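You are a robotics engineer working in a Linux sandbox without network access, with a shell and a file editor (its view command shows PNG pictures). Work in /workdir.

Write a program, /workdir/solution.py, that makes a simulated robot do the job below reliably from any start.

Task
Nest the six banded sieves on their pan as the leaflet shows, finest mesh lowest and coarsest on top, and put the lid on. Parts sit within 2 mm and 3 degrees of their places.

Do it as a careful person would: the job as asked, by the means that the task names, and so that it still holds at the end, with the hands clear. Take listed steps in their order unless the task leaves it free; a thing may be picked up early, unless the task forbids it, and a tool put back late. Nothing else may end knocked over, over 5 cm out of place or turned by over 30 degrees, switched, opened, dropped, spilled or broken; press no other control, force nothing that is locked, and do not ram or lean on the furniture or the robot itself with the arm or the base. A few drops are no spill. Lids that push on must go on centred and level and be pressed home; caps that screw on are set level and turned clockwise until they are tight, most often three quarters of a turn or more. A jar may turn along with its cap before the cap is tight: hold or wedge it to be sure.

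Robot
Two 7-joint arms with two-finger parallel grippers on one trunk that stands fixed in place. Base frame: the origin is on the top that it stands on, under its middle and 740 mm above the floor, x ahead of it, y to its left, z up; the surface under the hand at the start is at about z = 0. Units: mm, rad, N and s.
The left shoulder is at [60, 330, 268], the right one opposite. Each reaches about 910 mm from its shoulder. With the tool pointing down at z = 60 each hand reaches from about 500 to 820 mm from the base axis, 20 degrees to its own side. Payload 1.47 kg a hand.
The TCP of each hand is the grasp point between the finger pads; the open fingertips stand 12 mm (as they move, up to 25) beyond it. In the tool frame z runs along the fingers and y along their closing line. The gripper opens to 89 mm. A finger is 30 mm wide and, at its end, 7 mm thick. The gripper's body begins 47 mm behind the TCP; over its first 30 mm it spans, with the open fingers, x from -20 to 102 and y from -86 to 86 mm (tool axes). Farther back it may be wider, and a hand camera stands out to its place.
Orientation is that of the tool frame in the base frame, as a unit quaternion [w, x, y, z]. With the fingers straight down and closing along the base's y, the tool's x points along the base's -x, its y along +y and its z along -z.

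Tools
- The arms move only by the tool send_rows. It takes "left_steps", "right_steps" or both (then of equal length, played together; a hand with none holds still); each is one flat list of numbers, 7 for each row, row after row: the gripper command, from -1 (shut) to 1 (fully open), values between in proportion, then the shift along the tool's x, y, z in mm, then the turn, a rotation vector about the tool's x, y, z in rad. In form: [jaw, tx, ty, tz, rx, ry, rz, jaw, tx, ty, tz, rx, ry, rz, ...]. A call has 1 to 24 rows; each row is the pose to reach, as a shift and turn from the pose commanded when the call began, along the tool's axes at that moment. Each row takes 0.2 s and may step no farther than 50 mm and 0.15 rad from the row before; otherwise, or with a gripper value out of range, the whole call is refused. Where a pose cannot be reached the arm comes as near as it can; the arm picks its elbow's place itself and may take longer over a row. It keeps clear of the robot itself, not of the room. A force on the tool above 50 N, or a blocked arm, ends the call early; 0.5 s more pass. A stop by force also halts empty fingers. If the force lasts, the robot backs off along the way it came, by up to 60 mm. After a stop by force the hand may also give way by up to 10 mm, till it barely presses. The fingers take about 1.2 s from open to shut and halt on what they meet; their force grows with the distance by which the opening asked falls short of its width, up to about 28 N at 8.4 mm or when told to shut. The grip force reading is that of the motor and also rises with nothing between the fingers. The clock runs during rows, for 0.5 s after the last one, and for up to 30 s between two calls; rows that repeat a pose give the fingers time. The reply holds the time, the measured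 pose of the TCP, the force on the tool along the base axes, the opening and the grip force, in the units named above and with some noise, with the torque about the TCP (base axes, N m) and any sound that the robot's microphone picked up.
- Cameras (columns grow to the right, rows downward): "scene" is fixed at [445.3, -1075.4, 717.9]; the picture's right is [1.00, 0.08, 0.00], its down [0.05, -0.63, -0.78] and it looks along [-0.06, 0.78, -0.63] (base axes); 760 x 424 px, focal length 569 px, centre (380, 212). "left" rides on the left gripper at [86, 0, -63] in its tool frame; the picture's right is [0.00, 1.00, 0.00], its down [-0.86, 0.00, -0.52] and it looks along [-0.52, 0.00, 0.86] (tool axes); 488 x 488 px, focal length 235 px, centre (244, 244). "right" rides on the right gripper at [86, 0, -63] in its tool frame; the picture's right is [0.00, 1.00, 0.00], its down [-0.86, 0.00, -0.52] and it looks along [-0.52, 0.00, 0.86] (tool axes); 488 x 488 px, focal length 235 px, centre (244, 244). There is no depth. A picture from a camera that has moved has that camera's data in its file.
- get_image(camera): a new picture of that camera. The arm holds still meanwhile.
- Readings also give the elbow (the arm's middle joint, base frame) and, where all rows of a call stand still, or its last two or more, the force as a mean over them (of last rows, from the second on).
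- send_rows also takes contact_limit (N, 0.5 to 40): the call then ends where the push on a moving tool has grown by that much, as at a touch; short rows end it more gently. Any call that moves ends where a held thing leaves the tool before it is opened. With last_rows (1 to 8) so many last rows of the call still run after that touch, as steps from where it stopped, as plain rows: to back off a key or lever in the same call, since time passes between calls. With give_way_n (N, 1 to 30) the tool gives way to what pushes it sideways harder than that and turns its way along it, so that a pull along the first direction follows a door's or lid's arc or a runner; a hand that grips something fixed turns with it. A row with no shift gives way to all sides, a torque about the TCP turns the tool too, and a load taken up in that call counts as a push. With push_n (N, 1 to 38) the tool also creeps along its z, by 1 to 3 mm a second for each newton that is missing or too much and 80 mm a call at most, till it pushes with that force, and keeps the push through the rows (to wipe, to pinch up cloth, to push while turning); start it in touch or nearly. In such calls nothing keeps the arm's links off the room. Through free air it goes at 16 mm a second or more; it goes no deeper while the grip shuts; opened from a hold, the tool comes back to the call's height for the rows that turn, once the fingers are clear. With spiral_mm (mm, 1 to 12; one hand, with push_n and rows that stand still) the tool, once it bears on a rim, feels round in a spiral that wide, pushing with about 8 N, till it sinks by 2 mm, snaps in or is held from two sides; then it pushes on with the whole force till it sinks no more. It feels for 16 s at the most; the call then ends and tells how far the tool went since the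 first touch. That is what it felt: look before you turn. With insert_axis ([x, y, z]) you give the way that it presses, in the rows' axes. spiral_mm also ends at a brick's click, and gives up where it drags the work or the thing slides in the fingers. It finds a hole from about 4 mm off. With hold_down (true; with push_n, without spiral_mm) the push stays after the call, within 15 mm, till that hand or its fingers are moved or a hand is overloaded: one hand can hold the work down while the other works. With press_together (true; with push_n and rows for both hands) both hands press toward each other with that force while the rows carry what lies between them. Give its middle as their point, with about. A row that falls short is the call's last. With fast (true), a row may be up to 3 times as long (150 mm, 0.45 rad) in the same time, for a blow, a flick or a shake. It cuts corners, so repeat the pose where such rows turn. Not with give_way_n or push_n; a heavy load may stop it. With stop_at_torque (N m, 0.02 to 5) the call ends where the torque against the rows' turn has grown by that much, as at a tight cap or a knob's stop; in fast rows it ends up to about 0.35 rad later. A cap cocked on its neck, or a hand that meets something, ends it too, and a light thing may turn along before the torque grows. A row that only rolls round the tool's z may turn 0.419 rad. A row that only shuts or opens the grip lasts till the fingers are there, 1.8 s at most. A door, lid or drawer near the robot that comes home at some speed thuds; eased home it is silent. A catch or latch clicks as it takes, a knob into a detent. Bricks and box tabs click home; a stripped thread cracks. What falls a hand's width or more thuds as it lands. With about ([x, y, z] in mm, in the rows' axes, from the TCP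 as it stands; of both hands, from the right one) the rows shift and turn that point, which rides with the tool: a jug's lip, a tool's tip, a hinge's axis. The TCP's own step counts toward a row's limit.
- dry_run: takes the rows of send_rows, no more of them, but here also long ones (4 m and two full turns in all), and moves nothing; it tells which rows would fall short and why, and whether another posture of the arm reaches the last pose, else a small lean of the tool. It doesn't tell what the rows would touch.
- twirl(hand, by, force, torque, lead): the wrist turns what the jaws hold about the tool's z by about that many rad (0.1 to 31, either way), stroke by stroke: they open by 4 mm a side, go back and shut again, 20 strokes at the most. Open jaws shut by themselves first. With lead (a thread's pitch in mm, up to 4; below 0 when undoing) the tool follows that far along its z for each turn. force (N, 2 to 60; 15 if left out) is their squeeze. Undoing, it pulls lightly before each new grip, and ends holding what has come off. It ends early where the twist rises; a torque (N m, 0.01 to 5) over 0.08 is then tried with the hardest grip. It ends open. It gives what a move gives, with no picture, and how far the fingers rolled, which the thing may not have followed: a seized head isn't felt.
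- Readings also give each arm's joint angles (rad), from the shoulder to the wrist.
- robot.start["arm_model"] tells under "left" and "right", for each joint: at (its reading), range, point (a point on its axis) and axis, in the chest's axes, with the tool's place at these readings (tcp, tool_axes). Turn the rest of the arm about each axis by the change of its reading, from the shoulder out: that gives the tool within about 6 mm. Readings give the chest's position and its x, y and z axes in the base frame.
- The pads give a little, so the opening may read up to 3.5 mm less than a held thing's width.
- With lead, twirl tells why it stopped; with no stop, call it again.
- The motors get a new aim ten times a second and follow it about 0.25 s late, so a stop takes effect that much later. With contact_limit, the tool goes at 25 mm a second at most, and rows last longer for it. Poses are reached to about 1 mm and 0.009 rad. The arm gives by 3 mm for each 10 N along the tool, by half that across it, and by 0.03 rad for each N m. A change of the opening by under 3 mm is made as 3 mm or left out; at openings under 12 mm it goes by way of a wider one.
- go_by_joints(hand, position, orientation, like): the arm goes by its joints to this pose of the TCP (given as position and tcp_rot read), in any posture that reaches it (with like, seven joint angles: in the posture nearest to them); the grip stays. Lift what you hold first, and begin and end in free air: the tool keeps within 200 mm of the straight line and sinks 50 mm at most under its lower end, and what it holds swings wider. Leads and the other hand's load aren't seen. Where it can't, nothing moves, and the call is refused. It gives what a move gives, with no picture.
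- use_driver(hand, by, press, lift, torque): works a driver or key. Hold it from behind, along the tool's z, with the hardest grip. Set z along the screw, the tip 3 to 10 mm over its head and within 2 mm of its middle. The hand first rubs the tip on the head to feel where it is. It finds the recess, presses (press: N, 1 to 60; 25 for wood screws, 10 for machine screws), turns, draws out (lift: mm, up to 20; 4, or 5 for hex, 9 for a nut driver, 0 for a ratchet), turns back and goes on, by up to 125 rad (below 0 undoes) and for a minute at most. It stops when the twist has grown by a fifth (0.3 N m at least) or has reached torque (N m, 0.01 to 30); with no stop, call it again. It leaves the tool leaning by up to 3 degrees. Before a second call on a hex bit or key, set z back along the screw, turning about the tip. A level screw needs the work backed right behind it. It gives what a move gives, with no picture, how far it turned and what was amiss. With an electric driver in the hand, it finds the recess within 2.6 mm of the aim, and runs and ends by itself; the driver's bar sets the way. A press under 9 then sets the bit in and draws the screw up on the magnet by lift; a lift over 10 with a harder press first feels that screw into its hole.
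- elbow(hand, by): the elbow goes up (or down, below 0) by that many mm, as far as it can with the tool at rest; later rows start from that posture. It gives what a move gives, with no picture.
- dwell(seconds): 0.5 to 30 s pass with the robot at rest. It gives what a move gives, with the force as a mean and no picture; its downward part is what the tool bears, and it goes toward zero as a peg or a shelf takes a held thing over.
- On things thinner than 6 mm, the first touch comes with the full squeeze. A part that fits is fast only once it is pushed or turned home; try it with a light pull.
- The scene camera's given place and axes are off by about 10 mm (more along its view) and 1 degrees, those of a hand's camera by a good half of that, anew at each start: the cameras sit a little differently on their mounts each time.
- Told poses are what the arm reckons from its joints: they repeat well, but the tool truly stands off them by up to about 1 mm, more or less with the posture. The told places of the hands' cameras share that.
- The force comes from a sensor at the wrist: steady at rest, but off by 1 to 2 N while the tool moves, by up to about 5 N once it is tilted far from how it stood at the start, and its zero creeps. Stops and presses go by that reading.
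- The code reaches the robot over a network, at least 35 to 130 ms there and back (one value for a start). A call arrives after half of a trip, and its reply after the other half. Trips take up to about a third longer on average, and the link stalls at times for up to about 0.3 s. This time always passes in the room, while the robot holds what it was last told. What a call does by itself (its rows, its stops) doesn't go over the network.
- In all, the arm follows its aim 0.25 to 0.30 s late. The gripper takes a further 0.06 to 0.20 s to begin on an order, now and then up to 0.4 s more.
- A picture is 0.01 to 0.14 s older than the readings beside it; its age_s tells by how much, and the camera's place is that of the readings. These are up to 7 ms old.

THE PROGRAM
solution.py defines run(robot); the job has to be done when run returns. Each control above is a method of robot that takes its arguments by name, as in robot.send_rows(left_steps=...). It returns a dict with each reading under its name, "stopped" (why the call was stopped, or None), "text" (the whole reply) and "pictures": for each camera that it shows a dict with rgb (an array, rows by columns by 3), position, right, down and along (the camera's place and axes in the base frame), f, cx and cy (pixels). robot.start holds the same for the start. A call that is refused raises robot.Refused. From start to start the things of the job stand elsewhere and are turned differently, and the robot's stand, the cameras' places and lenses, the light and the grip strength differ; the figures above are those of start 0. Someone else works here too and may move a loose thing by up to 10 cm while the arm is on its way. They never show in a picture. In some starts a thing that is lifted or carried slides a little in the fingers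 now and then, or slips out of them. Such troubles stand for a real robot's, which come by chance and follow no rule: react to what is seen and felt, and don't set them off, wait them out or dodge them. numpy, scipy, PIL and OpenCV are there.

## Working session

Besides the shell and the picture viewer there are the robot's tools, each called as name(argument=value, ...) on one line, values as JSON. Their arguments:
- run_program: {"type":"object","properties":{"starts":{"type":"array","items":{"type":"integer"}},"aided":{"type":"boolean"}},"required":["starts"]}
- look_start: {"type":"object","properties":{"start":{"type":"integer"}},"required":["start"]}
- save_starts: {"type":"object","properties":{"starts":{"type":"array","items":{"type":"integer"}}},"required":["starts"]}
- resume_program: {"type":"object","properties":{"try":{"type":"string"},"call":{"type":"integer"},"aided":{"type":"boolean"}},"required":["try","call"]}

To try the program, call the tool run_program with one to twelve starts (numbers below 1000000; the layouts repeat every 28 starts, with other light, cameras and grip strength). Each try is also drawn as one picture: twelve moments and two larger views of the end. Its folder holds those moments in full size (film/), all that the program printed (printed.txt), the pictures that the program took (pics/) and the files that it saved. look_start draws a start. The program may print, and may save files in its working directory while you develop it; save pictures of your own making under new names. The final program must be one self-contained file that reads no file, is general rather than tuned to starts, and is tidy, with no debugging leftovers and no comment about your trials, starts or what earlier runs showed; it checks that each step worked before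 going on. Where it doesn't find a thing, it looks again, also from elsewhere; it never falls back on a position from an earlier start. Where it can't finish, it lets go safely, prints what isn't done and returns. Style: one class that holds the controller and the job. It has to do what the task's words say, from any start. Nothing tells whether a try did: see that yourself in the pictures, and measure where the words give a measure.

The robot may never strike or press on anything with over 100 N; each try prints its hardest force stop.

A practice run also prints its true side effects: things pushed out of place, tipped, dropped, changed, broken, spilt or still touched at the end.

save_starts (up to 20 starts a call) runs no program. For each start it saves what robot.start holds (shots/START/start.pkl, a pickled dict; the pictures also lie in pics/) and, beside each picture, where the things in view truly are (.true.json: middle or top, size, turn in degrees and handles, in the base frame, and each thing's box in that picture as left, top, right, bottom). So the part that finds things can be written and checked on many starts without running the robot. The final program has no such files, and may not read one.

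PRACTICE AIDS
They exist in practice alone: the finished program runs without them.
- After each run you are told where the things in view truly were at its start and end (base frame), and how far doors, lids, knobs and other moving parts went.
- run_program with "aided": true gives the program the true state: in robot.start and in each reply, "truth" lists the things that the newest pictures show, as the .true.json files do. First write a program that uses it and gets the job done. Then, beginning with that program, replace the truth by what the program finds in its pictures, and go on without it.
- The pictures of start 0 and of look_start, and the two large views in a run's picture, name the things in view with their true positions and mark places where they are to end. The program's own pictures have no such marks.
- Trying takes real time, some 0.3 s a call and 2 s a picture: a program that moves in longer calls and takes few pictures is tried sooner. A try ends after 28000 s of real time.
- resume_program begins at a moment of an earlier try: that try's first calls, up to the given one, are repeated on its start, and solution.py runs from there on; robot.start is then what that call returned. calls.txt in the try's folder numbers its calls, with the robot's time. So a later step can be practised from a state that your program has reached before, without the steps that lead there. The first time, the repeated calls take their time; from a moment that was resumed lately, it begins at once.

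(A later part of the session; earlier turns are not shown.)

run_program(starts=[2,4,7], aided=true)

```text
start 2: the program ran to its end; ended at 550 s after 409 calls; force stops 0; side effects: none; picture: runs/007_start2/film.png
truly, at the start (base frame, mm): red-banded sieve middle [496.0, -224.0, 19.0], turned 81.0 degrees; blue-banded sieve middle [116.0, -106.0, 19.0], turned -70.0 degrees; yellow-banded sieve middle [323.0, -375.0, 19.0], turned -142.0 degrees; green-banded sieve middle [327.0, -49.0, 19.0], turned -136.0 degrees; white-banded sieve middle [514.0, -523.0, 19.0], turned -121.0 degrees; black-banded sieve middle [207.0, 32.0, 19.0], turned 27.0 degrees; small sieve lid middle [731.0, -296.0, 17.0], turned 68.0 degrees; sieve stack leaflet middle [565.0, 50.0, 133.0], turned -49.0 degrees; small sieve pan middle [301.0, -194.0, 15.0], turned -45.0 degrees
truly, at the end (base frame, mm): red-banded sieve middle [302.0, -192.0, 41.0], turned 87.0 degrees; blue-banded sieve middle [302.0, -192.0, 71.0], turned -118.0 degrees; yellow-banded sieve middle [302.0, -192.0, 101.0], turned -94.0 degrees; green-banded sieve middle [302.0, -192.0, 131.0], turned -139.0 degrees; white-banded sieve middle [302.0, -192.0, 161.0], turned -71.0 degrees; black-banded sieve middle [303.0, -192.0, 193.0], turned -13.0 degrees; small sieve lid middle [302.0, -192.0, 220.0], turned 106.0 degrees; small sieve pan middle [302.0, -192.0, 15.0], turned -49.0 degrees; sealed sample jar middle [311.0, 410.0, 57.0], turned -25.0 degrees; sieve stack leaflet middle [565.0, 50.0, 133.0], turned -49.0 degrees
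0.56 0.02] seen 0.00 found 0.00 TRUE [302.0, -192.0, 268.0] tilt 1 err [-0.94  0.05  1.29]
      in tool [-0.79 -0.04 29.41] [0.5  0.26]
    note black c[ 301.73 -191.85  211.28] tilt[-0.12  0.69] seen 0.34 found 1.00 TRUE [302.0, -192.0, 193.0] tilt 1 err [-0.23 -0.08 -0.72]
 #400 t535.4 send r p[301.8, -191.4, 274.7] q[0.0, 0.966, 0.259, 0.004] F[0.0, 0.7, -1.2] o21.6 J[ 0.5  -0.71  0.02  2.51  0.01  1.33 -0.01]  
 #401 look right
    held lid c[ 301.09 -192.02  245.24] tilt[ 0.34 -0.  ] seen 0.00 found 0.00 TRUE [302.0, -192.0, 251.0] tilt 0 err [-0.87 -0.02  0.74]
      in tool [-1.15  0.12 29.45] [0.73 0.29]
    note black c[ 301.72 -191.8   211.25] tilt[-0.11  0.69] seen 0.29 found 1.00 TRUE [302.0, -192.0, 193.0] tilt 1 err [-0.24 -0.03 -0.75]
 #402 t536.7 send r p[302.7, -191.4, 261.8] q[0.0, 0.966, 0.259, 0.008] F[-0.3, 0.2, -1.0] o21.6 J[ 0.5  -0.71  0.02  2.55  0.01  1.28 -0.01]  
 #403 t538.1 send r p[301.7, -191.6, 253.7] q[0.0, 0.966, 0.259, 0.008] F[0.3, 0.2, -0.8] o21.6 J[ 0.5  -0.71  0.02  2.58  0.01  1.26 -0.01]  
 #404 t539.8 send r p[302.4, -191.4, 244.9] q[0.002, 0.966, 0.259, 0.005] F[-0.5, -0.1, -1.1] o21.6 J[ 0.5  -0.7   0.02  2.59  0.01  1.24 -0.01]  
 #405 t545.2 send r p[302.2, -191.3, 244.3] q[0.002, 0.966, 0.259, 0.007] F[0.0, 0.0, 0.0] o21.6 J[ 0.5  -0.7   0.02  2.6   0.01  1.24 -0.01]  
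 #406 t546.4 send r p[302.4, -191.2, 244.1] q[0.002, 0.966, 0.259, 0.007] F[-0.3, -0.2, 0.6] o21.6 J[ 0.5  -0.7   0.02  2.6   0.01  1.23 -0.01] stopped in row 3 (right hand): the force on the tool changed 
    touched [ 0.17 -0.09  1.39]
    settled [ 0.17 -0.09  1.39]
    release lid c[ 301.89 -191.88  214.64] tilt[-0.05  0.13] seen 0.00 found 0.00 TRUE [302.0, -192.0, 251.0] tilt 0 err [ -0.11   0.13 -29.86]
 #407 t547.7 send r p[302.4, -191.2, 244.1] q[0.002, 0.966, 0.259, 0.007] F[-0.1, -0.1, 0.2] o42.1 J[ 0.5  -0.7   0.02  2.6   0.01  1.23 -0.01]  
 #408 t549.5 send r p[302.3, -191.2, 313.4] q[0.002, 0.966, 0.259, 0.007] F[-0.2, 0.2, 0.1] o42.1 J[ 0.49 -0.7   0.02  2.4   0.01  1.43 -0.01]  
 #409 look right
    note lid c[ 302.14 -191.82  214.57] tilt[-0.51 -0.22] seen 1.00 found 1.00 TRUE [302.0, -192.0, 220.0] tilt 0 err [0.09 0.16 1.07]
RESULT lid E off [ 0. -0.  0.] miss [ 0.42 -0.02  1.31] abs 2.57 tilt [-0.51 -0.22] below [-0.11  0.69] {'name': 'small sieve lid', 'centre': [302.0, -192.0, 220.0], 'size': [105.0, 105.0, 33.0], 'yaw': 106.0, 'tilt': 0, 'foot_top_z': [203.0, 237.0]}
The sieves are nested on their pan, with the lid on.

start 4: the program ran to its end; ended at 590 s after 422 calls; force stops 0; side effects: none; picture: runs/007_start4/film.png
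truly, at the start (base frame, mm): red-banded sieve middle [378.0, -380.0, 19.0], turned 45.0 degrees; blue-banded sieve middle [154.0, 114.0, 19.0], turned -59.0 degrees; yellow-banded sieve middle [211.0, -352.0, 19.0], turned 84.0 degrees; green-banded sieve middle [333.0, 162.0, 19.0], turned -99.0 degrees; white-banded sieve middle [194.0, -524.0, 19.0], turned 32.0 degrees; black-banded sieve middle [349.0, -29.0, 19.0], turned -53.0 degrees; small sieve lid middle [388.0, -666.0, 17.0], turned 87.0 degrees; sieve stack leaflet middle [576.0, -281.0, 133.0], turned -92.0 degrees; small sieve pan middle [225.0, -200.0, 15.0], turned -90.0 degrees
truly, at the end (base frame, mm): red-banded sieve middle [223.0, -198.0, 41.0], turned 100.0 degrees; blue-banded sieve middle [223.0, -198.0, 71.0], turned -102.0 degrees; yellow-banded sieve middle [223.0, -198.0, 101.0], turned 78.0 degrees; green-banded sieve middle [223.0, -198.0, 132.0], turned -128.0 degrees; white-banded sieve middle [223.0, -198.0, 162.0], turned 98.0 degrees; black-banded sieve middle [223.0, -197.0, 193.0], turned -52.0 degrees; small sieve lid middle [223.0, -196.0, 220.0], turned 177.0 degrees; small sieve pan middle [223.0, -198.0, 15.0], turned -103.0 degrees; sieve stack leaflet middle [576.0, -281.0, 133.0], turned -92.0 degrees
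.07] tilt[ 0.78 -0.01] seen 0.00 found 0.00 TRUE [223.0, -196.0, 270.0] tilt 1 err [-0.35 -0.93  0.57]
      in tool [-0.24 -0.02 29.03] [0.67 0.28]
    note black c[ 222.93 -196.76  211.87] tilt[ 0.1  -0.17] seen 0.33 found 1.00 TRUE [223.0, -197.0, 193.0] tilt 0 err [-0.11  0.3  -0.13]
 #413 t575.7 send r p[222.4, -197.2, 274.6] q[0.001, 0.939, 0.344, 0.006] F[0.1, -0.2, -1.2] o22.0 J[ 0.67 -0.99  0.01  2.65  0.01  1.48 -0.02]  
 #414 look right
    held lid c[ 222.43 -197.39  245.64] tilt[0.21 0.28] seen 0.00 found 0.00 TRUE [223.0, -197.0, 252.0] tilt 0 err [-0.54 -0.36  0.14]
      in tool [-0.4  -0.01 28.96] [0.94 0.27]
    note black c[ 222.75 -196.92  211.89] tilt[ 0.1  -0.18] seen 0.29 found 0.98 TRUE [223.0, -197.0, 193.0] tilt 0 err [-0.28  0.14 -0.11]
 #415 t577.0 send r p[222.8, -196.8, 261.9] q[0.0, 0.939, 0.344, 0.009] F[0.2, -0.2, -1.4] o22.0 J[ 0.67 -1.    0.01  2.69  0.01  1.44 -0.02]  
 #416 t578.4 send r p[222.7, -197.2, 254.3] q[0.0, 0.939, 0.344, 0.009] F[0.1, -0.2, -1.1] o22.0 J[ 0.67 -1.01  0.01  2.71  0.01  1.42 -0.02]  
 #417 t580.2 send r p[222.4, -196.3, 245.0] q[0.0, 0.939, 0.344, 0.009] F[-0.2, -0.6, -1.0] o22.0 J[ 0.67 -1.01  0.02  2.74  0.01  1.4  -0.02]  
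 #418 t585.6 send r p[222.3, -197.0, 243.8] q[0.0, 0.939, 0.344, 0.009] F[0.2, -0.1, -1.2] o22.0 J[ 0.67 -1.01  0.01  2.75  0.01  1.39 -0.02]  
 #419 t587.0 send r p[223.0, -196.4, 243.3] q[0.0, 0.939, 0.344, 0.009] F[0.0, -0.5, 0.0] o22.0 J[ 0.67 -1.01  0.02  2.75  0.01  1.39 -0.02] stopped in row 4 (right hand): the force on the tool changed 
    touched [0.43 0.45 0.45]
    settled [0.43 0.45 0.45]
    release lid c[ 223.18 -196.48  214.34] tilt[-0.08  0.05] seen 0.00 found 0.00 TRUE [223.0, -197.0, 252.0] tilt 0 err [  0.17   0.53 -31.16]
 #420 t588.5 send r p[223.1, -196.4, 243.2] q[0.0, 0.939, 0.344, 0.009] F[0.2, -0.2, -0.3] o41.5 J[ 0.67 -1.01  0.02  2.75  0.01  1.39 -0.02]  
 #421 t590.4 send r p[222.3, -196.8, 313.0] q[0.0, 0.939, 0.344, 0.009] F[0.2, -0.2, -0.4] o41.5 J[ 0.66 -0.97  0.02  2.53  0.01  1.56 -0.03]  
 #422 look right
    note lid c[ 222.91 -196.64  214.01] tilt[ 0.08 -0.44] seen 1.00 found 1.00 TRUE [223.0, -196.0, 220.0] tilt 0 err [-0.08 -0.69  0.51]
RESULT lid E off [-0.  0.  0.] miss [0.16 0.28 0.12] abs 2.01 tilt [ 0.08 -0.44] below [ 0.1  -0.18] {'name': 'small sieve lid', 'centre': [223.0, -196.0, 220.0], 'size': [105.0, 105.0, 33.0], 'yaw': 177.0, 'tilt': 0, 'foot_top_z': [203.0, 237.0]}
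The sieves are nested on their pan, with the lid on.

start 7: the program ran to its end; ended at 546 s after 397 calls; force stops 0; side effects: none; picture: runs/007_start7/film.png
truly, at the start (base frame, mm): red-banded sieve middle [240.0, -418.0, 19.0], turned -129.0 degrees; blue-banded sieve middle [322.0, 113.0, 19.0], turned -165.0 degrees; yellow-banded sieve middle [426.0, -182.0, 19.0], turned 116.0 degrees; green-banded sieve middle [537.0, 6.0, 19.0], turned -79.0 degrees; white-banded sieve middle [151.0, -622.0, 19.0], turned 71.0 degrees; black-banded sieve middle [210.0, -79.0, 19.0], turned 132.0 degrees; small sieve lid middle [383.0, -683.0, 17.0], turned 63.0 degrees; small sieve pan middle [275.0, -250.0, 15.0], turned -90.0 degrees; sieve stack leaflet middle [640.0, -315.0, 133.0], turned -93.0 degrees; sealed sample jar middle [710.0, 170.0, 57.0], turned -70.0 degrees
truly, at the end (base frame, mm): red-banded sieve middle [279.0, -248.0, 41.0], turned -97.0 degrees; blue-banded sieve middle [279.0, -248.0, 71.0], turned 152.0 degrees; yellow-banded sieve middle [279.0, -248.0, 101.0], turned 109.0 degrees; green-banded sieve middle [279.0, -248.0, 131.0], turned -92.0 degrees; white-banded sieve middle [279.0, -249.0, 162.0], turned 161.0 degrees; black-banded sieve middle [279.0, -248.0, 193.0], turned 100.0 degrees; small sieve lid middle [279.0, -248.0, 221.0], turned 133.0 degrees; small sieve pan middle [279.0, -248.0, 15.0], turned -98.0 degrees; sieve stack leaflet middle [640.0, -315.0, 133.0], turned -93.0 degrees
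t[ 0.92 -0.02] seen 0.00 found 0.00 TRUE [278.0, -248.0, 270.0] tilt 1 err [-0.5  -0.12  0.65]
      in tool [-0.63  0.23 28.55] [1.08 0.37]
    note black c[ 278.24 -247.99  211.99] tilt[ 0.15 -0.32] seen 0.33 found 0.99 TRUE [278.0, -248.0, 193.0] tilt 0 err [ 0.19  0.11 -0.01]
 #388 t531.9 send r p[277.9, -248.0, 274.6] q[0.003, 0.985, 0.172, 0.008] F[-0.7, 0.3, -0.4] o21.9 J[ 0.35 -0.9   0.02  2.61  0.    1.42  0.01]  
 #389 look right
    held lid c[ 277.86 -248.38  246.27] tilt[0.23 0.33] seen 0.00 found 0.00 TRUE [278.0, -248.0, 252.0] tilt 0 err [-0.11 -0.34  0.77]
      in tool [-0.58  0.1  28.32] [1.17 0.26]
    note black c[ 278.43 -248.11  211.96] tilt[ 0.16 -0.32] seen 0.28 found 1.00 TRUE [278.0, -248.0, 193.0] tilt 0 err [ 0.38 -0.01 -0.04]
 #390 t533.2 send r p[278.2, -247.8, 261.2] q[-0.003, 0.985, 0.172, 0.01] F[-0.7, 0.2, -0.5] o21.9 J[ 0.35 -0.91  0.01  2.65  0.01  1.37  0.01]  
 #391 t534.4 send r p[278.2, -247.8, 253.7] q[0.003, 0.985, 0.172, 0.011] F[-0.7, -0.1, -0.5] o21.9 J[ 0.35 -0.91  0.02  2.68  0.01  1.35  0.01]  
 #392 t536.2 send r p[278.5, -247.7, 244.8] q[0.003, 0.985, 0.172, 0.011] F[-1.2, 0.0, -0.4] o21.9 J[ 0.35 -0.91  0.02  2.7   0.01  1.33  0.01]  
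 #393 t541.5 send r p[279.1, -248.1, 243.6] q[0.0, 0.985, 0.173, 0.009] F[-1.0, 0.8, 0.0] o21.9 J[ 0.34 -0.9   0.01  2.7   0.01  1.33  0.  ]  
 #394 t542.7 send r p[278.9, -248.0, 243.0] q[0.0, 0.985, 0.173, 0.009] F[-0.6, 0.3, 0.6] o21.9 J[ 0.34 -0.9   0.01  2.7   0.01  1.32  0.  ] stopped in row 3 (right hand): the force on the tool changed 
    touched [ 0.45 -0.09  0.72]
    settled [ 0.45 -0.09  0.72]
    release lid c[ 278.89 -248.2   214.67] tilt[ 0.18 -0.03] seen 0.00 found 0.00 TRUE [278.0, -248.0, 252.0] tilt 0 err [  0.91  -0.2  -30.83]
 #395 t544.1 send r p[278.9, -248.0, 243.0] q[0.0, 0.985, 0.173, 0.009] F[-0.4, 0.1, 0.2] o41.7 J[ 0.34 -0.9   0.01  2.7   0.01  1.32  0.  ]  
 #396 t545.9 send r p[278.6, -248.3, 313.2] q[0.0, 0.985, 0.173, 0.009] F[-0.6, 0.3, 0.2] o41.7 J[ 0.34 -0.88  0.01  2.49  0.01  1.51  0.  ]  
 #397 look right
    note lid c[ 278.69 -248.31  214.66] tilt[0.03 0.85] seen 1.00 found 1.00 TRUE [279.0, -248.0, 221.0] tilt 0 err [-0.31 -0.21  0.15]
RESULT lid E off [ 0. -0.  0.] miss [ 0.26 -0.2   0.7 ] abs 2.66 tilt [0.03 0.85] below [ 0.16 -0.32] {'name': 'small sieve lid', 'centre': [279.0, -248.0, 221.0], 'size': [105.0, 105.0, 33.0], 'yaw': 133.0, 'tilt': 0, 'foot_top_z': [204.0, 237.0]}
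The sieves are nested on their pan, with the lid on.
```

```bash
cd /workdir; ls runs | tail -20; grep -h -E "RESULT" runs/007_start*/printed.txt; wc -l dev/*.py; ls -la --time-style=full-iso runs/007_start*/printed.txt
```

```text
002_start3
003_start0
004_start0
005_start0
006_start0
006_start13
006_start5
007_start2
007_start4
007_start7
RESULT red D off [ 0.99 -0.12  0.  ] miss [ 1.64  0.21 -0.27] abs -0.25 tilt [-0.16  0.03] below [ 0.02 -0.02] {'name': 'red-banded sieve', 'centre': [302.0, -194.0, 41.0], 'size': [105.0, 105.0, 38.0], 'yaw': 92.0, 'tilt': 0, 'foot_top_z': [22.0, 60.0]}
RESULT red C off [-0.69 -0.73  0.  ] miss [ 0.25 -0.36 -0.14] abs -0.08 tilt [-0.16 -0.08] below [ 0.04 -0.03] {'name': 'red-banded sieve', 'centre': [302.0, -194.0, 41.0], 'size': [105.0, 105.0, 38.0], 'yaw': 92.0, 'tilt': 0, 'foot_top_z': [22.0, 60.0]}
RESULT red B off [0.88 0.48 0.  ] miss [0.44 0.36 0.3 ] abs 0.38 tilt [ 0.13 -0.56] below [ 0.06 -0.04] {'name': 'red-banded sieve', 'centre': [302.0, -193.0, 42.0], 'size': [105.0, 105.0, 38.0], 'yaw': 96.0, 'tilt': 1, 'foot_top_z': [22.0, 61.0]}
RESULT red A off [-0.98 -0.19  0.  ] miss [-0.26  0.    0.46] abs 0.54 tilt [-0.09 -0.49] below [ 0.08 -0.05] {'name': 'red-banded sieve', 'centre': [301.0, -194.0, 42.0], 'size': [105.0, 105.0, 38.0], 'yaw': 96.0, 'tilt': 0, 'foot_top_z': [22.0, 61.0]}
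RESULT red E off [ 0. -0.  0.] miss [0.12 0.34 0.09] abs 0.19 tilt [0.01 0.07] below [ 0.1  -0.06] {'name': 'red-banded sieve', 'centre': [300.0, -194.0, 41.0], 'size': [105.0, 105.0, 38.0], 'yaw': 95.0, 'tilt': 0, 'foot_top_z': [22.0, 61.0]}
RESULT blue E off [ 0. -0.  0.] miss [-0.02 -0.75  0.64] abs 0.87 tilt [-0.79  0.06] below [0.01 0.07] {'name': 'blue-banded sieve', 'centre': [300.0, -195.0, 72.0], 'size': [105.0, 105.0, 38.0], 'yaw': -120.0, 'tilt': 1, 'foot_top_z': [52.0, 92.0]}
RESULT yellow C off [-0.35 -0.94  0.  ] miss [-0.25 -0.16  0.66] abs 1.57 tilt [0.58 0.72] below [-0.78  0.07] {'name': 'yellow-banded sieve', 'centre': [300.0, -195.0, 103.0], 'size': [105.0, 105.0, 38.0], 'yaw': -103.0, 'tilt': 1, 'foot_top_z': [83.0, 123.0]}
RESULT yellow D off [0.18 0.98 0.  ] miss [0.44 0.49 0.02] abs 0.94 tilt [-0.6  -0.27] below [-0.77  0.09] {'name': 'yellow-banded sieve', 'centre': [302.0, -194.0, 102.0], 'size': [105.0, 105.0, 38.0], 'yaw': -101.0, 'tilt': 1, 'foot_top_z': [82.0, 122.0]}
RESULT yellow A off [0.97 0.26 0.  ] miss [0.86 0.09 0.47] abs 1.46 tilt [-1.29 -0.62] below [-0.76  0.09] {'name': 'yellow-banded sieve', 'centre': [303.0, -193.0, 103.0], 'size': [105.0, 105.0, 38.0], 'yaw': -100.0, 'tilt': 2, 'foot_top_z': [82.0, 124.0]}
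RESULT yellow B off [0.77 0.63 0.  ] miss [ 0.    0.2  -0.27] abs 0.74 tilt [-0.64 -0.5 ] below [-0.74  0.09] {'name': 'yellow-banded sieve', 'centre': [302.0, -193.0, 102.0], 'size': [105.0, 105.0, 38.0], 'yaw': -99.0, 'tilt': 1, 'foot_top_z': [82.0, 122.0]}
RESULT yellow E off [ 0. -0.  0.] miss [ 0.74 -0.29 -0.24] abs 0.87 tilt [-0.57 -0.02] below [-0.74  0.09] {'name': 'yellow-banded sieve', 'centre': [303.0, -193.0, 102.0], 'size': [105.0, 105.0, 38.0], 'yaw': -98.0, 'tilt': 0, 'foot_top_z': [82.0, 121.0]}
RESULT green E off [-0.  0.  0.] miss [-0.22  0.45  0.85] abs 1.66 tilt [0.08 0.42] below [-0.56 -0.02] {'name': 'green-banded sieve', 'centre': [303.0, -192.0, 133.0], 'size': [105.0, 105.0, 38.0], 'yaw': -137.0, 'tilt': 0, 'foot_top_z': [113.0, 152.0]}
RESULT white A off [ 0.2  -0.98  0.  ] miss [-0.12 -0.9   0.51] abs 2.14 tilt [-0.02  0.67] below [0.11 0.42] {'name': 'white-banded sieve', 'centre': [303.0, -193.0, 163.0], 'size': [105.0, 105.0, 38.0], 'yaw': -70.0, 'tilt': 1, 'foot_top_z': [144.0, 183.0]}
RESULT white D off [-0.99  0.17  0.  ] miss [-0.45  0.9  -0.18] abs 1.43 tilt [-0.6   0.58] below [0.12 0.44] {'name': 'white-banded sieve', 'centre': [302.0, -191.0, 162.0], 'size': [105.0, 105.0, 38.0], 'yaw': -71.0, 'tilt': 1, 'foot_top_z': [143.0, 182.0]}
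RESULT white B off [-0.32 -0.95  0.  ] miss [-0.02 -1.2   0.39] abs 1.98 tilt [0.75 0.46] below [0.14 0.46] {'name': 'white-banded sieve', 'centre': [302.0, -193.0, 163.0], 'size': [105.0, 105.0, 38.0], 'yaw': -69.0, 'tilt': 1, 'foot_top_z': [143.0, 183.0]}
RESULT white C off [0.19 0.98 0.  ] miss [ 0.28  1.09 -1.25] abs 0.34 tilt [-0.54  0.41] below [0.16 0.47] {'name': 'white-banded sieve', 'centre': [302.0, -192.0, 161.0], 'size': [105.0, 105.0, 38.0], 'yaw': -70.0, 'tilt': 0, 'foot_top_z': [142.0, 181.0]}
RESULT white E off [-0. -0.  0.] miss [ 0.24  0.4  -0.9 ] abs 0.57 tilt [-0.35  0.39] below [0.19 0.5 ] {'name': 'white-banded sieve', 'centre': [302.0, -191.0, 161.0], 'size': [105.0, 105.0, 38.0], 'yaw': -71.0, 'tilt': 0, 'foot_top_z': [142.0, 181.0]}
RESULT black E off [ 0. -0.  0.] miss [ 0.29 -0.85  0.79] abs 1.30 tilt [-0.12  0.68] below [-0.31  0.4 ] {'name': 'black-banded sieve', 'centre': [302.0, -192.0, 193.0], 'size': [105.0, 105.0, 38.0], 'yaw': -13.0, 'tilt': 1, 'foot_top_z': [173.0, 213.0]}
RESULT lid E off [ 0. -0.  0.] miss [ 0.42 -0.02  1.31] abs 2.57 tilt [-0.51 -0.22] below [-0.11  0.69] {'name': 'small sieve lid', 'centre': [302.0, -192.0, 220.0], 'size': [105.0, 105.0, 33.0], 'yaw': 106.0, 'tilt': 0, 'foot_top_z': [203.0, 237.0]}
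RESULT red A off [0.98 0.19 0.  ] miss [1.04 0.56 0.93] abs 0.97 tilt [-0.53  0.13] below [-0.    0.03] {'name': 'red-banded sieve', 'centre': [226.0, -200.0, 42.0], 'size': [105.0, 105.0, 38.0], 'yaw': 102.0, 'tilt': 1, 'foot_top_z': [22.0, 62.0]}
RESULT red C off [ 0.87 -0.49  0.  ] miss [ 1.06 -0.1   0.71] abs 0.80 tilt [-0.44  0.62] below [0.02 0.04] {'name': 'red-banded sieve', 'centre': [227.0, -199.0, 42.0], 'size': [105.0, 105.0, 38.0], 'yaw': 102.0, 'tilt': 1, 'foot_top_z': [22.0, 62.0]}
RESULT red B off [ 0.19 -0.98  0.  ] miss [ 0.46 -0.53  0.77] abs 0.90 tilt [ 0.36 -0.61] below [0.04 0.06] {'name': 'red-banded sieve', 'centre': [227.0, -199.0, 42.0], 'size': [105.0, 105.0, 38.0], 'yaw': 102.0, 'tilt': 1, 'foot_top_z': [22.0, 62.0]}
RESULT red D off [ 1.   -0.04  0.  ] miss [1.21 0.28 0.49] abs 0.68 tilt [-0.08  0.05] below [0.05 0.08] {'name': 'red-banded sieve', 'centre': [228.0, -200.0, 42.0], 'size': [105.0, 105.0, 38.0], 'yaw': 102.0, 'tilt': 0, 'foot_top_z': [22.0, 61.0]}
RESULT red E off [-0.  0.  0.] miss [ 0.31  1.22 -0.02] abs 0.18 tilt [0.02 0.03] below [0.06 0.1 ] {'name': 'red-banded sieve', 'centre': [228.0, -198.0, 41.0], 'size': [105.0, 105.0, 38.0], 'yaw': 101.0, 'tilt': 0, 'foot_top_z': [22.0, 60.0]}
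RESULT blue E off [-0. -0.  0.] miss [ 0.31 -0.39 -0.01] abs 0.24 tilt [-0.13  0.23] below [0.02 0.03] {'name': 'blue-banded sieve', 'centre': [229.0, -198.0, 71.0], 'size': [105.0, 105.0, 38.0], 'yaw': -99.0, 'tilt': 0, 'foot_top_z': [52.0, 90.0]}
RESULT yellow D off [-0.59  0.81  0.  ] miss [-0.67  0.96  0.2 ] abs 0.47 tilt [ 0.43 -0.2 ] below [-0.12  0.23] {'name': 'yellow-banded sieve', 'centre': [228.0, -197.0, 102.0], 'size': [105.0, 105.0, 38.0], 'yaw': 86.0, 'tilt': 1, 'foot_top_z': [82.0, 121.0]}
RESULT yellow B off [0.84 0.54 0.  ] miss [ 0.21 -1.21  0.38] abs 0.78 tilt [-0.35  0.86] below [-0.12  0.21] {'name': 'yellow-banded sieve', 'centre': [227.0, -197.0, 102.0], 'size': [105.0, 105.0, 38.0], 'yaw': 87.0, 'tilt': 1, 'foot_top_z': [82.0, 122.0]}
RESULT yellow C off [-0.21 -0.98  0.  ] miss [-0.97 -2.11 -0.48] abs 0.01 tilt [-0.02  0.14] below [-0.12  0.21] {'name': 'yellow-banded sieve', 'centre': [226.0, -199.0, 101.0], 'size': [105.0, 105.0, 38.0], 'yaw': 86.0, 'tilt': 0, 'foot_top_z': [82.0, 120.0]}
RESULT yellow A off [-0.99  0.16  0.  ] miss [-0.59 -0.51 -0.4 ] abs 0.20 tilt [-0.01  0.15] below [-0.13  0.2 ] {'name': 'yellow-banded sieve', 'centre': [225.0, -199.0, 101.0], 'size': [105.0, 105.0, 38.0], 'yaw': 86.0, 'tilt': 0, 'foot_top_z': [82.0, 120.0]}
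RESULT yellow E off [-0.  0.  0.] miss [ 0.71  0.22 -0.34] abs 0.32 tilt [-0.04 -0.05] below [-0.13  0.2 ] {'name': 'yellow-banded sieve', 'centre': [225.0, -199.0, 101.0], 'size': [105.0, 105.0, 38.0], 'yaw': 87.0, 'tilt': 0, 'foot_top_z': [82.0, 121.0]}
RESULT green E off [-0.  0.  0.] miss [ 0.14 -0.2   0.58] abs 0.87 tilt [ 0.14 -0.44] below [-0.03 -0.05] {'name': 'green-banded sieve', 'centre': [226.0, -199.0, 132.0], 'size': [105.0, 105.0, 38.0], 'yaw': -129.0, 'tilt': 1, 'foot_top_z': [113.0, 152.0]}
RESULT white C off [-1.    0.08  0.  ] miss [-0.38  0.14 -0.18] abs 0.71 tilt [ 0.25 -0.75] below [ 0.14 -0.45] {'name': 'white-banded sieve', 'centre': [225.0, -199.0, 162.0], 'size': [105.0, 105.0, 38.0], 'yaw': 101.0, 'tilt': 1, 'foot_top_z': [142.0, 182.0]}
RESULT white B off [0.69 0.72 0.  ] miss [0.42 1.23 0.32] abs 1.20 tilt [-0.26 -0.05] below [ 0.16 -0.44] {'name': 'white-banded sieve', 'centre': [225.0, -198.0, 162.0], 'size': [105.0, 105.0, 38.0], 'yaw': 99.0, 'tilt': 0, 'foot_top_z': [143.0, 181.0]}
RESULT white A off [0.97 0.25 0.  ] miss [0.87 0.57 1.03] abs 1.86 tilt [-0.08 -0.1 ] below [ 0.16 -0.42] {'name': 'white-banded sieve', 'centre': [225.0, -198.0, 163.0], 'size': [105.0, 105.0, 38.0], 'yaw': 98.0, 'tilt': 0, 'foot_top_z': [143.0, 182.0]}
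RESULT white D off [-1.    0.06  0.  ] miss [-1.32  0.73  0.03] abs 0.82 tilt [-0.83  0.43] below [ 0.17 -0.4 ] {'name': 'white-banded sieve', 'centre': [223.0, -198.0, 162.0], 'size': [105.0, 105.0, 38.0], 'yaw': 97.0, 'tilt': 1, 'foot_top_z': [142.0, 182.0]}
RESULT white E off [0. 0. 0.] miss [ 0.14  0.65 -0.13] abs 0.69 tilt [-0.18  0.17] below [ 0.15 -0.39] {'name': 'white-banded sieve', 'centre': [223.0, -198.0, 162.0], 'size': [105.0, 105.0, 38.0], 'yaw': 97.0, 'tilt': 0, 'foot_top_z': [143.0, 181.0]}
RESULT black E off [-0.  0.  0.] miss [-0.32  0.77  1.06] abs 1.87 tilt [ 0.09 -0.16] below [-0.18  0.15] {'name': 'black-banded sieve', 'centre': [223.0, -197.0, 193.0], 'size': [105.0, 105.0, 38.0], 'yaw': -53.0, 'tilt': 0, 'foot_top_z': [174.0, 212.0]}
RESULT lid E off [-0.  0.  0.] miss [0.16 0.28 0.12] abs 2.01 tilt [ 0.08 -0.44] below [ 0.1  -0.18] {'name': 'small sieve lid', 'centre': [223.0, -196.0, 220.0], 'size': [105.0, 105.0, 33.0], 'yaw': 177.0, 'tilt': 0, 'foot_top_z': [203.0, 237.0]}
RESULT red C off [-0.74 -0.67  0.  ] miss [0.44 0.32 0.79] abs 0.81 tilt [0.71 0.1 ] below [-0.    0.03] {'name': 'red-banded sieve', 'centre': [275.0, -250.0, 42.0], 'size': [105.0, 105.0, 38.0], 'yaw': -79.0, 'tilt': 0, 'foot_top_z': [22.0, 62.0]}
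RESULT red D off [-0. -1.  0.] miss [ 0.6  -0.56  0.35] abs 0.40 tilt [0.7  0.24] below [0.   0.07] {'name': 'red-banded sieve', 'centre': [276.0, -250.0, 42.0], 'size': [105.0, 105.0, 38.0], 'yaw': -80.0, 'tilt': 0, 'foot_top_z': [22.0, 61.0]}
RESULT red B off [-0.91 -0.41  0.  ] miss [-0.3  -0.81  0.6 ] abs 0.69 tilt [-0.27  0.33] below [0.01 0.08] {'name': 'red-banded sieve', 'centre': [276.0, -249.0, 42.0], 'size': [105.0, 105.0, 38.0], 'yaw': -82.0, 'tilt': 1, 'foot_top_z': [22.0, 61.0]}
RESULT red A off [-0.94  0.34  0.  ] miss [ 0.13 -0.17 -0.06] abs 0.06 tilt [ 0.44 -0.59] below [0.04 0.08] {'name': 'red-banded sieve', 'centre': [276.0, -249.0, 42.0], 'size': [105.0, 105.0, 38.0], 'yaw': -83.0, 'tilt': 1, 'foot_top_z': [22.0, 61.0]}
RESULT red E off [-0.  0.  0.] miss [-0.08  0.48  0.31] abs 0.47 tilt [0.28 0.31] below [0.05 0.11] {'name': 'red-banded sieve', 'centre': [276.0, -248.0, 42.0], 'size': [105.0, 105.0, 38.0], 'yaw': -84.0, 'tilt': 0, 'foot_top_z': [22.0, 61.0]}
RESULT blue E off [-0.  0.  0.] miss [-0.16  0.2   0.34] abs 0.82 tilt [ 0.23 -0.31] below [0.29 0.3 ] {'name': 'blue-banded sieve', 'centre': [276.0, -248.0, 72.0], 'size': [105.0, 105.0, 38.0], 'yaw': 153.0, 'tilt': 0, 'foot_top_z': [52.0, 91.0]}
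RESULT yellow C off [ 0.99 -0.11  0.  ] miss [ 1.71  1.05 -0.47] abs 0.49 tilt [-0.09  0.64] below [ 0.22 -0.32] {'name': 'yellow-banded sieve', 'centre': [278.0, -247.0, 102.0], 'size': [105.0, 105.0, 38.0], 'yaw': 117.0, 'tilt': 1, 'foot_top_z': [82.0, 122.0]}
RESULT yellow D off [0.59 0.81 0.  ] miss [ 0.88  0.87 -0.  ] abs 0.92 tilt [ 0.14 -0.67] below [ 0.24 -0.3 ] {'name': 'yellow-banded sieve', 'centre': [278.0, -246.0, 102.0], 'size': [105.0, 105.0, 38.0], 'yaw': 117.0, 'tilt': 1, 'foot_top_z': [82.0, 122.0]}
RESULT yellow B off [-0.64 -0.77  0.  ] miss [ 0.25 -1.54  0.19] abs 1.06 tilt [ 0.57 -0.39] below [ 0.27 -0.29] {'name': 'yellow-banded sieve', 'centre': [278.0, -247.0, 102.0], 'size': [105.0, 105.0, 38.0], 'yaw': 117.0, 'tilt': 0, 'foot_top_z': [83.0, 121.0]}
RESULT yellow A off [-1.   -0.03  0.  ] miss [ 0.25  0.   -0.1 ] abs 0.74 tilt [ 0.21 -0.32] below [ 0.29 -0.27] {'name': 'yellow-banded sieve', 'centre': [278.0, -247.0, 102.0], 'size': [105.0, 105.0, 38.0], 'yaw': 117.0, 'tilt': 0, 'foot_top_z': [82.0, 121.0]}
RESULT yellow E off [0. 0. 0.] miss [ 0.18 -0.38  0.14] abs 0.99 tilt [-0.39  0.  ] below [ 0.3  -0.26] {'name': 'yellow-banded sieve', 'centre': [278.0, -249.0, 102.0], 'size': [105.0, 105.0, 38.0], 'yaw': 118.0, 'tilt': 1, 'foot_top_z': [82.0, 122.0]}
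RESULT green E off [ 0. -0.  0.] miss [-0.41  0.72 -0.13] abs 0.84 tilt [-0.23  0.25] below [-0.38  0.  ] {'name': 'green-banded sieve', 'centre': [277.0, -247.0, 132.0], 'size': [105.0, 105.0, 38.0], 'yaw': -89.0, 'tilt': 0, 'foot_top_z': [113.0, 152.0]}
RESULT white C off [-0.53  0.85  0.  ] miss [-0.06  0.71  0.33] abs 1.29 tilt [-0.26 -0.69] below [-0.24  0.26] {'name': 'white-banded sieve', 'centre': [277.0, -247.0, 162.0], 'size': [105.0, 105.0, 38.0], 'yaw': 162.0, 'tilt': 1, 'foot_top_z': [142.0, 182.0]}
RESULT white B off [0.44 0.9  0.  ] miss [1.17 1.04 0.35] abs 1.23 tilt [-0.3   0.29] below [-0.2   0.27] {'name': 'white-banded sieve', 'centre': [279.0, -247.0, 162.0], 'size': [105.0, 105.0, 38.0], 'yaw': 162.0, 'tilt': 1, 'foot_top_z': [142.0, 182.0]}
RESULT white A off [ 0.38 -0.93  0.  ] miss [-0.15 -0.39  0.36] abs 1.23 tilt [-0.3  -0.03] below [-0.17  0.27] {'name': 'white-banded sieve', 'centre': [279.0, -247.0, 162.0], 'size': [105.0, 105.0, 38.0], 'yaw': 163.0, 'tilt': 0, 'foot_top_z': [143.0, 182.0]}
RESULT white D off [-0.91 -0.42  0.  ] miss [-0.32 -0.37  0.17] abs 0.93 tilt [ 0.34 -0.3 ] below [-0.13  0.28] {'name': 'white-banded sieve', 'centre': [278.0, -248.0, 162.0], 'size': [105.0, 105.0, 38.0], 'yaw': 162.0, 'tilt': 0, 'foot_top_z': [143.0, 181.0]}
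RESULT white E off [-0.  0.  0.] miss [ 0.21 -0.71  0.49] abs 1.16 tilt [0.06 0.07] below [-0.09  0.27] {'name': 'white-banded sieve', 'centre': [279.0, -248.0, 162.0], 'size': [105.0, 105.0, 38.0], 'yaw': 163.0, 'tilt': 0, 'foot_top_z': [143.0, 181.0]}
RESULT black E off [ 0. -0.  0.] miss [-0.04  0.12  0.76] abs 1.99 tilt [ 0.15 -0.31] below [0.08 0.05] {'name': 'black-banded sieve', 'centre': [278.0, -248.0, 193.0], 'size': [105.0, 105.0, 38.0], 'yaw': 101.0, 'tilt': 0, 'foot_top_z': [174.0, 213.0]}
RESULT lid E off [ 0. -0.  0.] miss [ 0.26 -0.2   0.7 ] abs 2.66 tilt [0.03 0.85] below [ 0.16 -0.32] {'name': 'small sieve lid', 'centre': [279.0, -248.0, 221.0], 'size': [105.0, 105.0, 33.0], 'yaw': 133.0, 'tilt': 0, 'foot_top_z': [204.0, 237.0]}
   34 dev/base.py
   28 dev/e1.py
   46 dev/e2.py
   30 dev/kin.py
   11 dev/lf.py
   40 dev/lib.py
   25 dev/ov.py
   16 dev/ov2.py
   94 dev/p0_head.py
  363 dev/p1_motion.py
  143 dev/p2_see.py
  166 dev/p3_parts.py
  285 dev/p4_job.py
    9 dev/show.py
   14 dev/t3.py
    3 dev/t4.py
   17 dev/t_col.py
   29 dev/t_fit.py
   66 dev/t_geo.py
   74 dev/t_geo2.py
   10 dev/t_leaf.py
   16 dev/t_plan.py
   17 dev/t_res.py
   19 dev/t_ring.py
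    8 dev/t_room.py
    8 dev/t_sight.py
   21 dev/util.py
   50 dev/wrap.py
   32 dev/x_seat.py
    8 dev/zoom.py
 1682 total
-rw-r--r-- 1 agent agent 79326 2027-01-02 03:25:32.640306211 +0000 runs/007_start2/printed.txt
-rw-r--r-- 1 agent agent 81999 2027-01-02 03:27:50.828312039 +0000 runs/007_start4/printed.txt
-rw-r--r-- 1 agent agent 78282 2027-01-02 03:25:41.256306574 +0000 runs/007_start7/printed.txt
```

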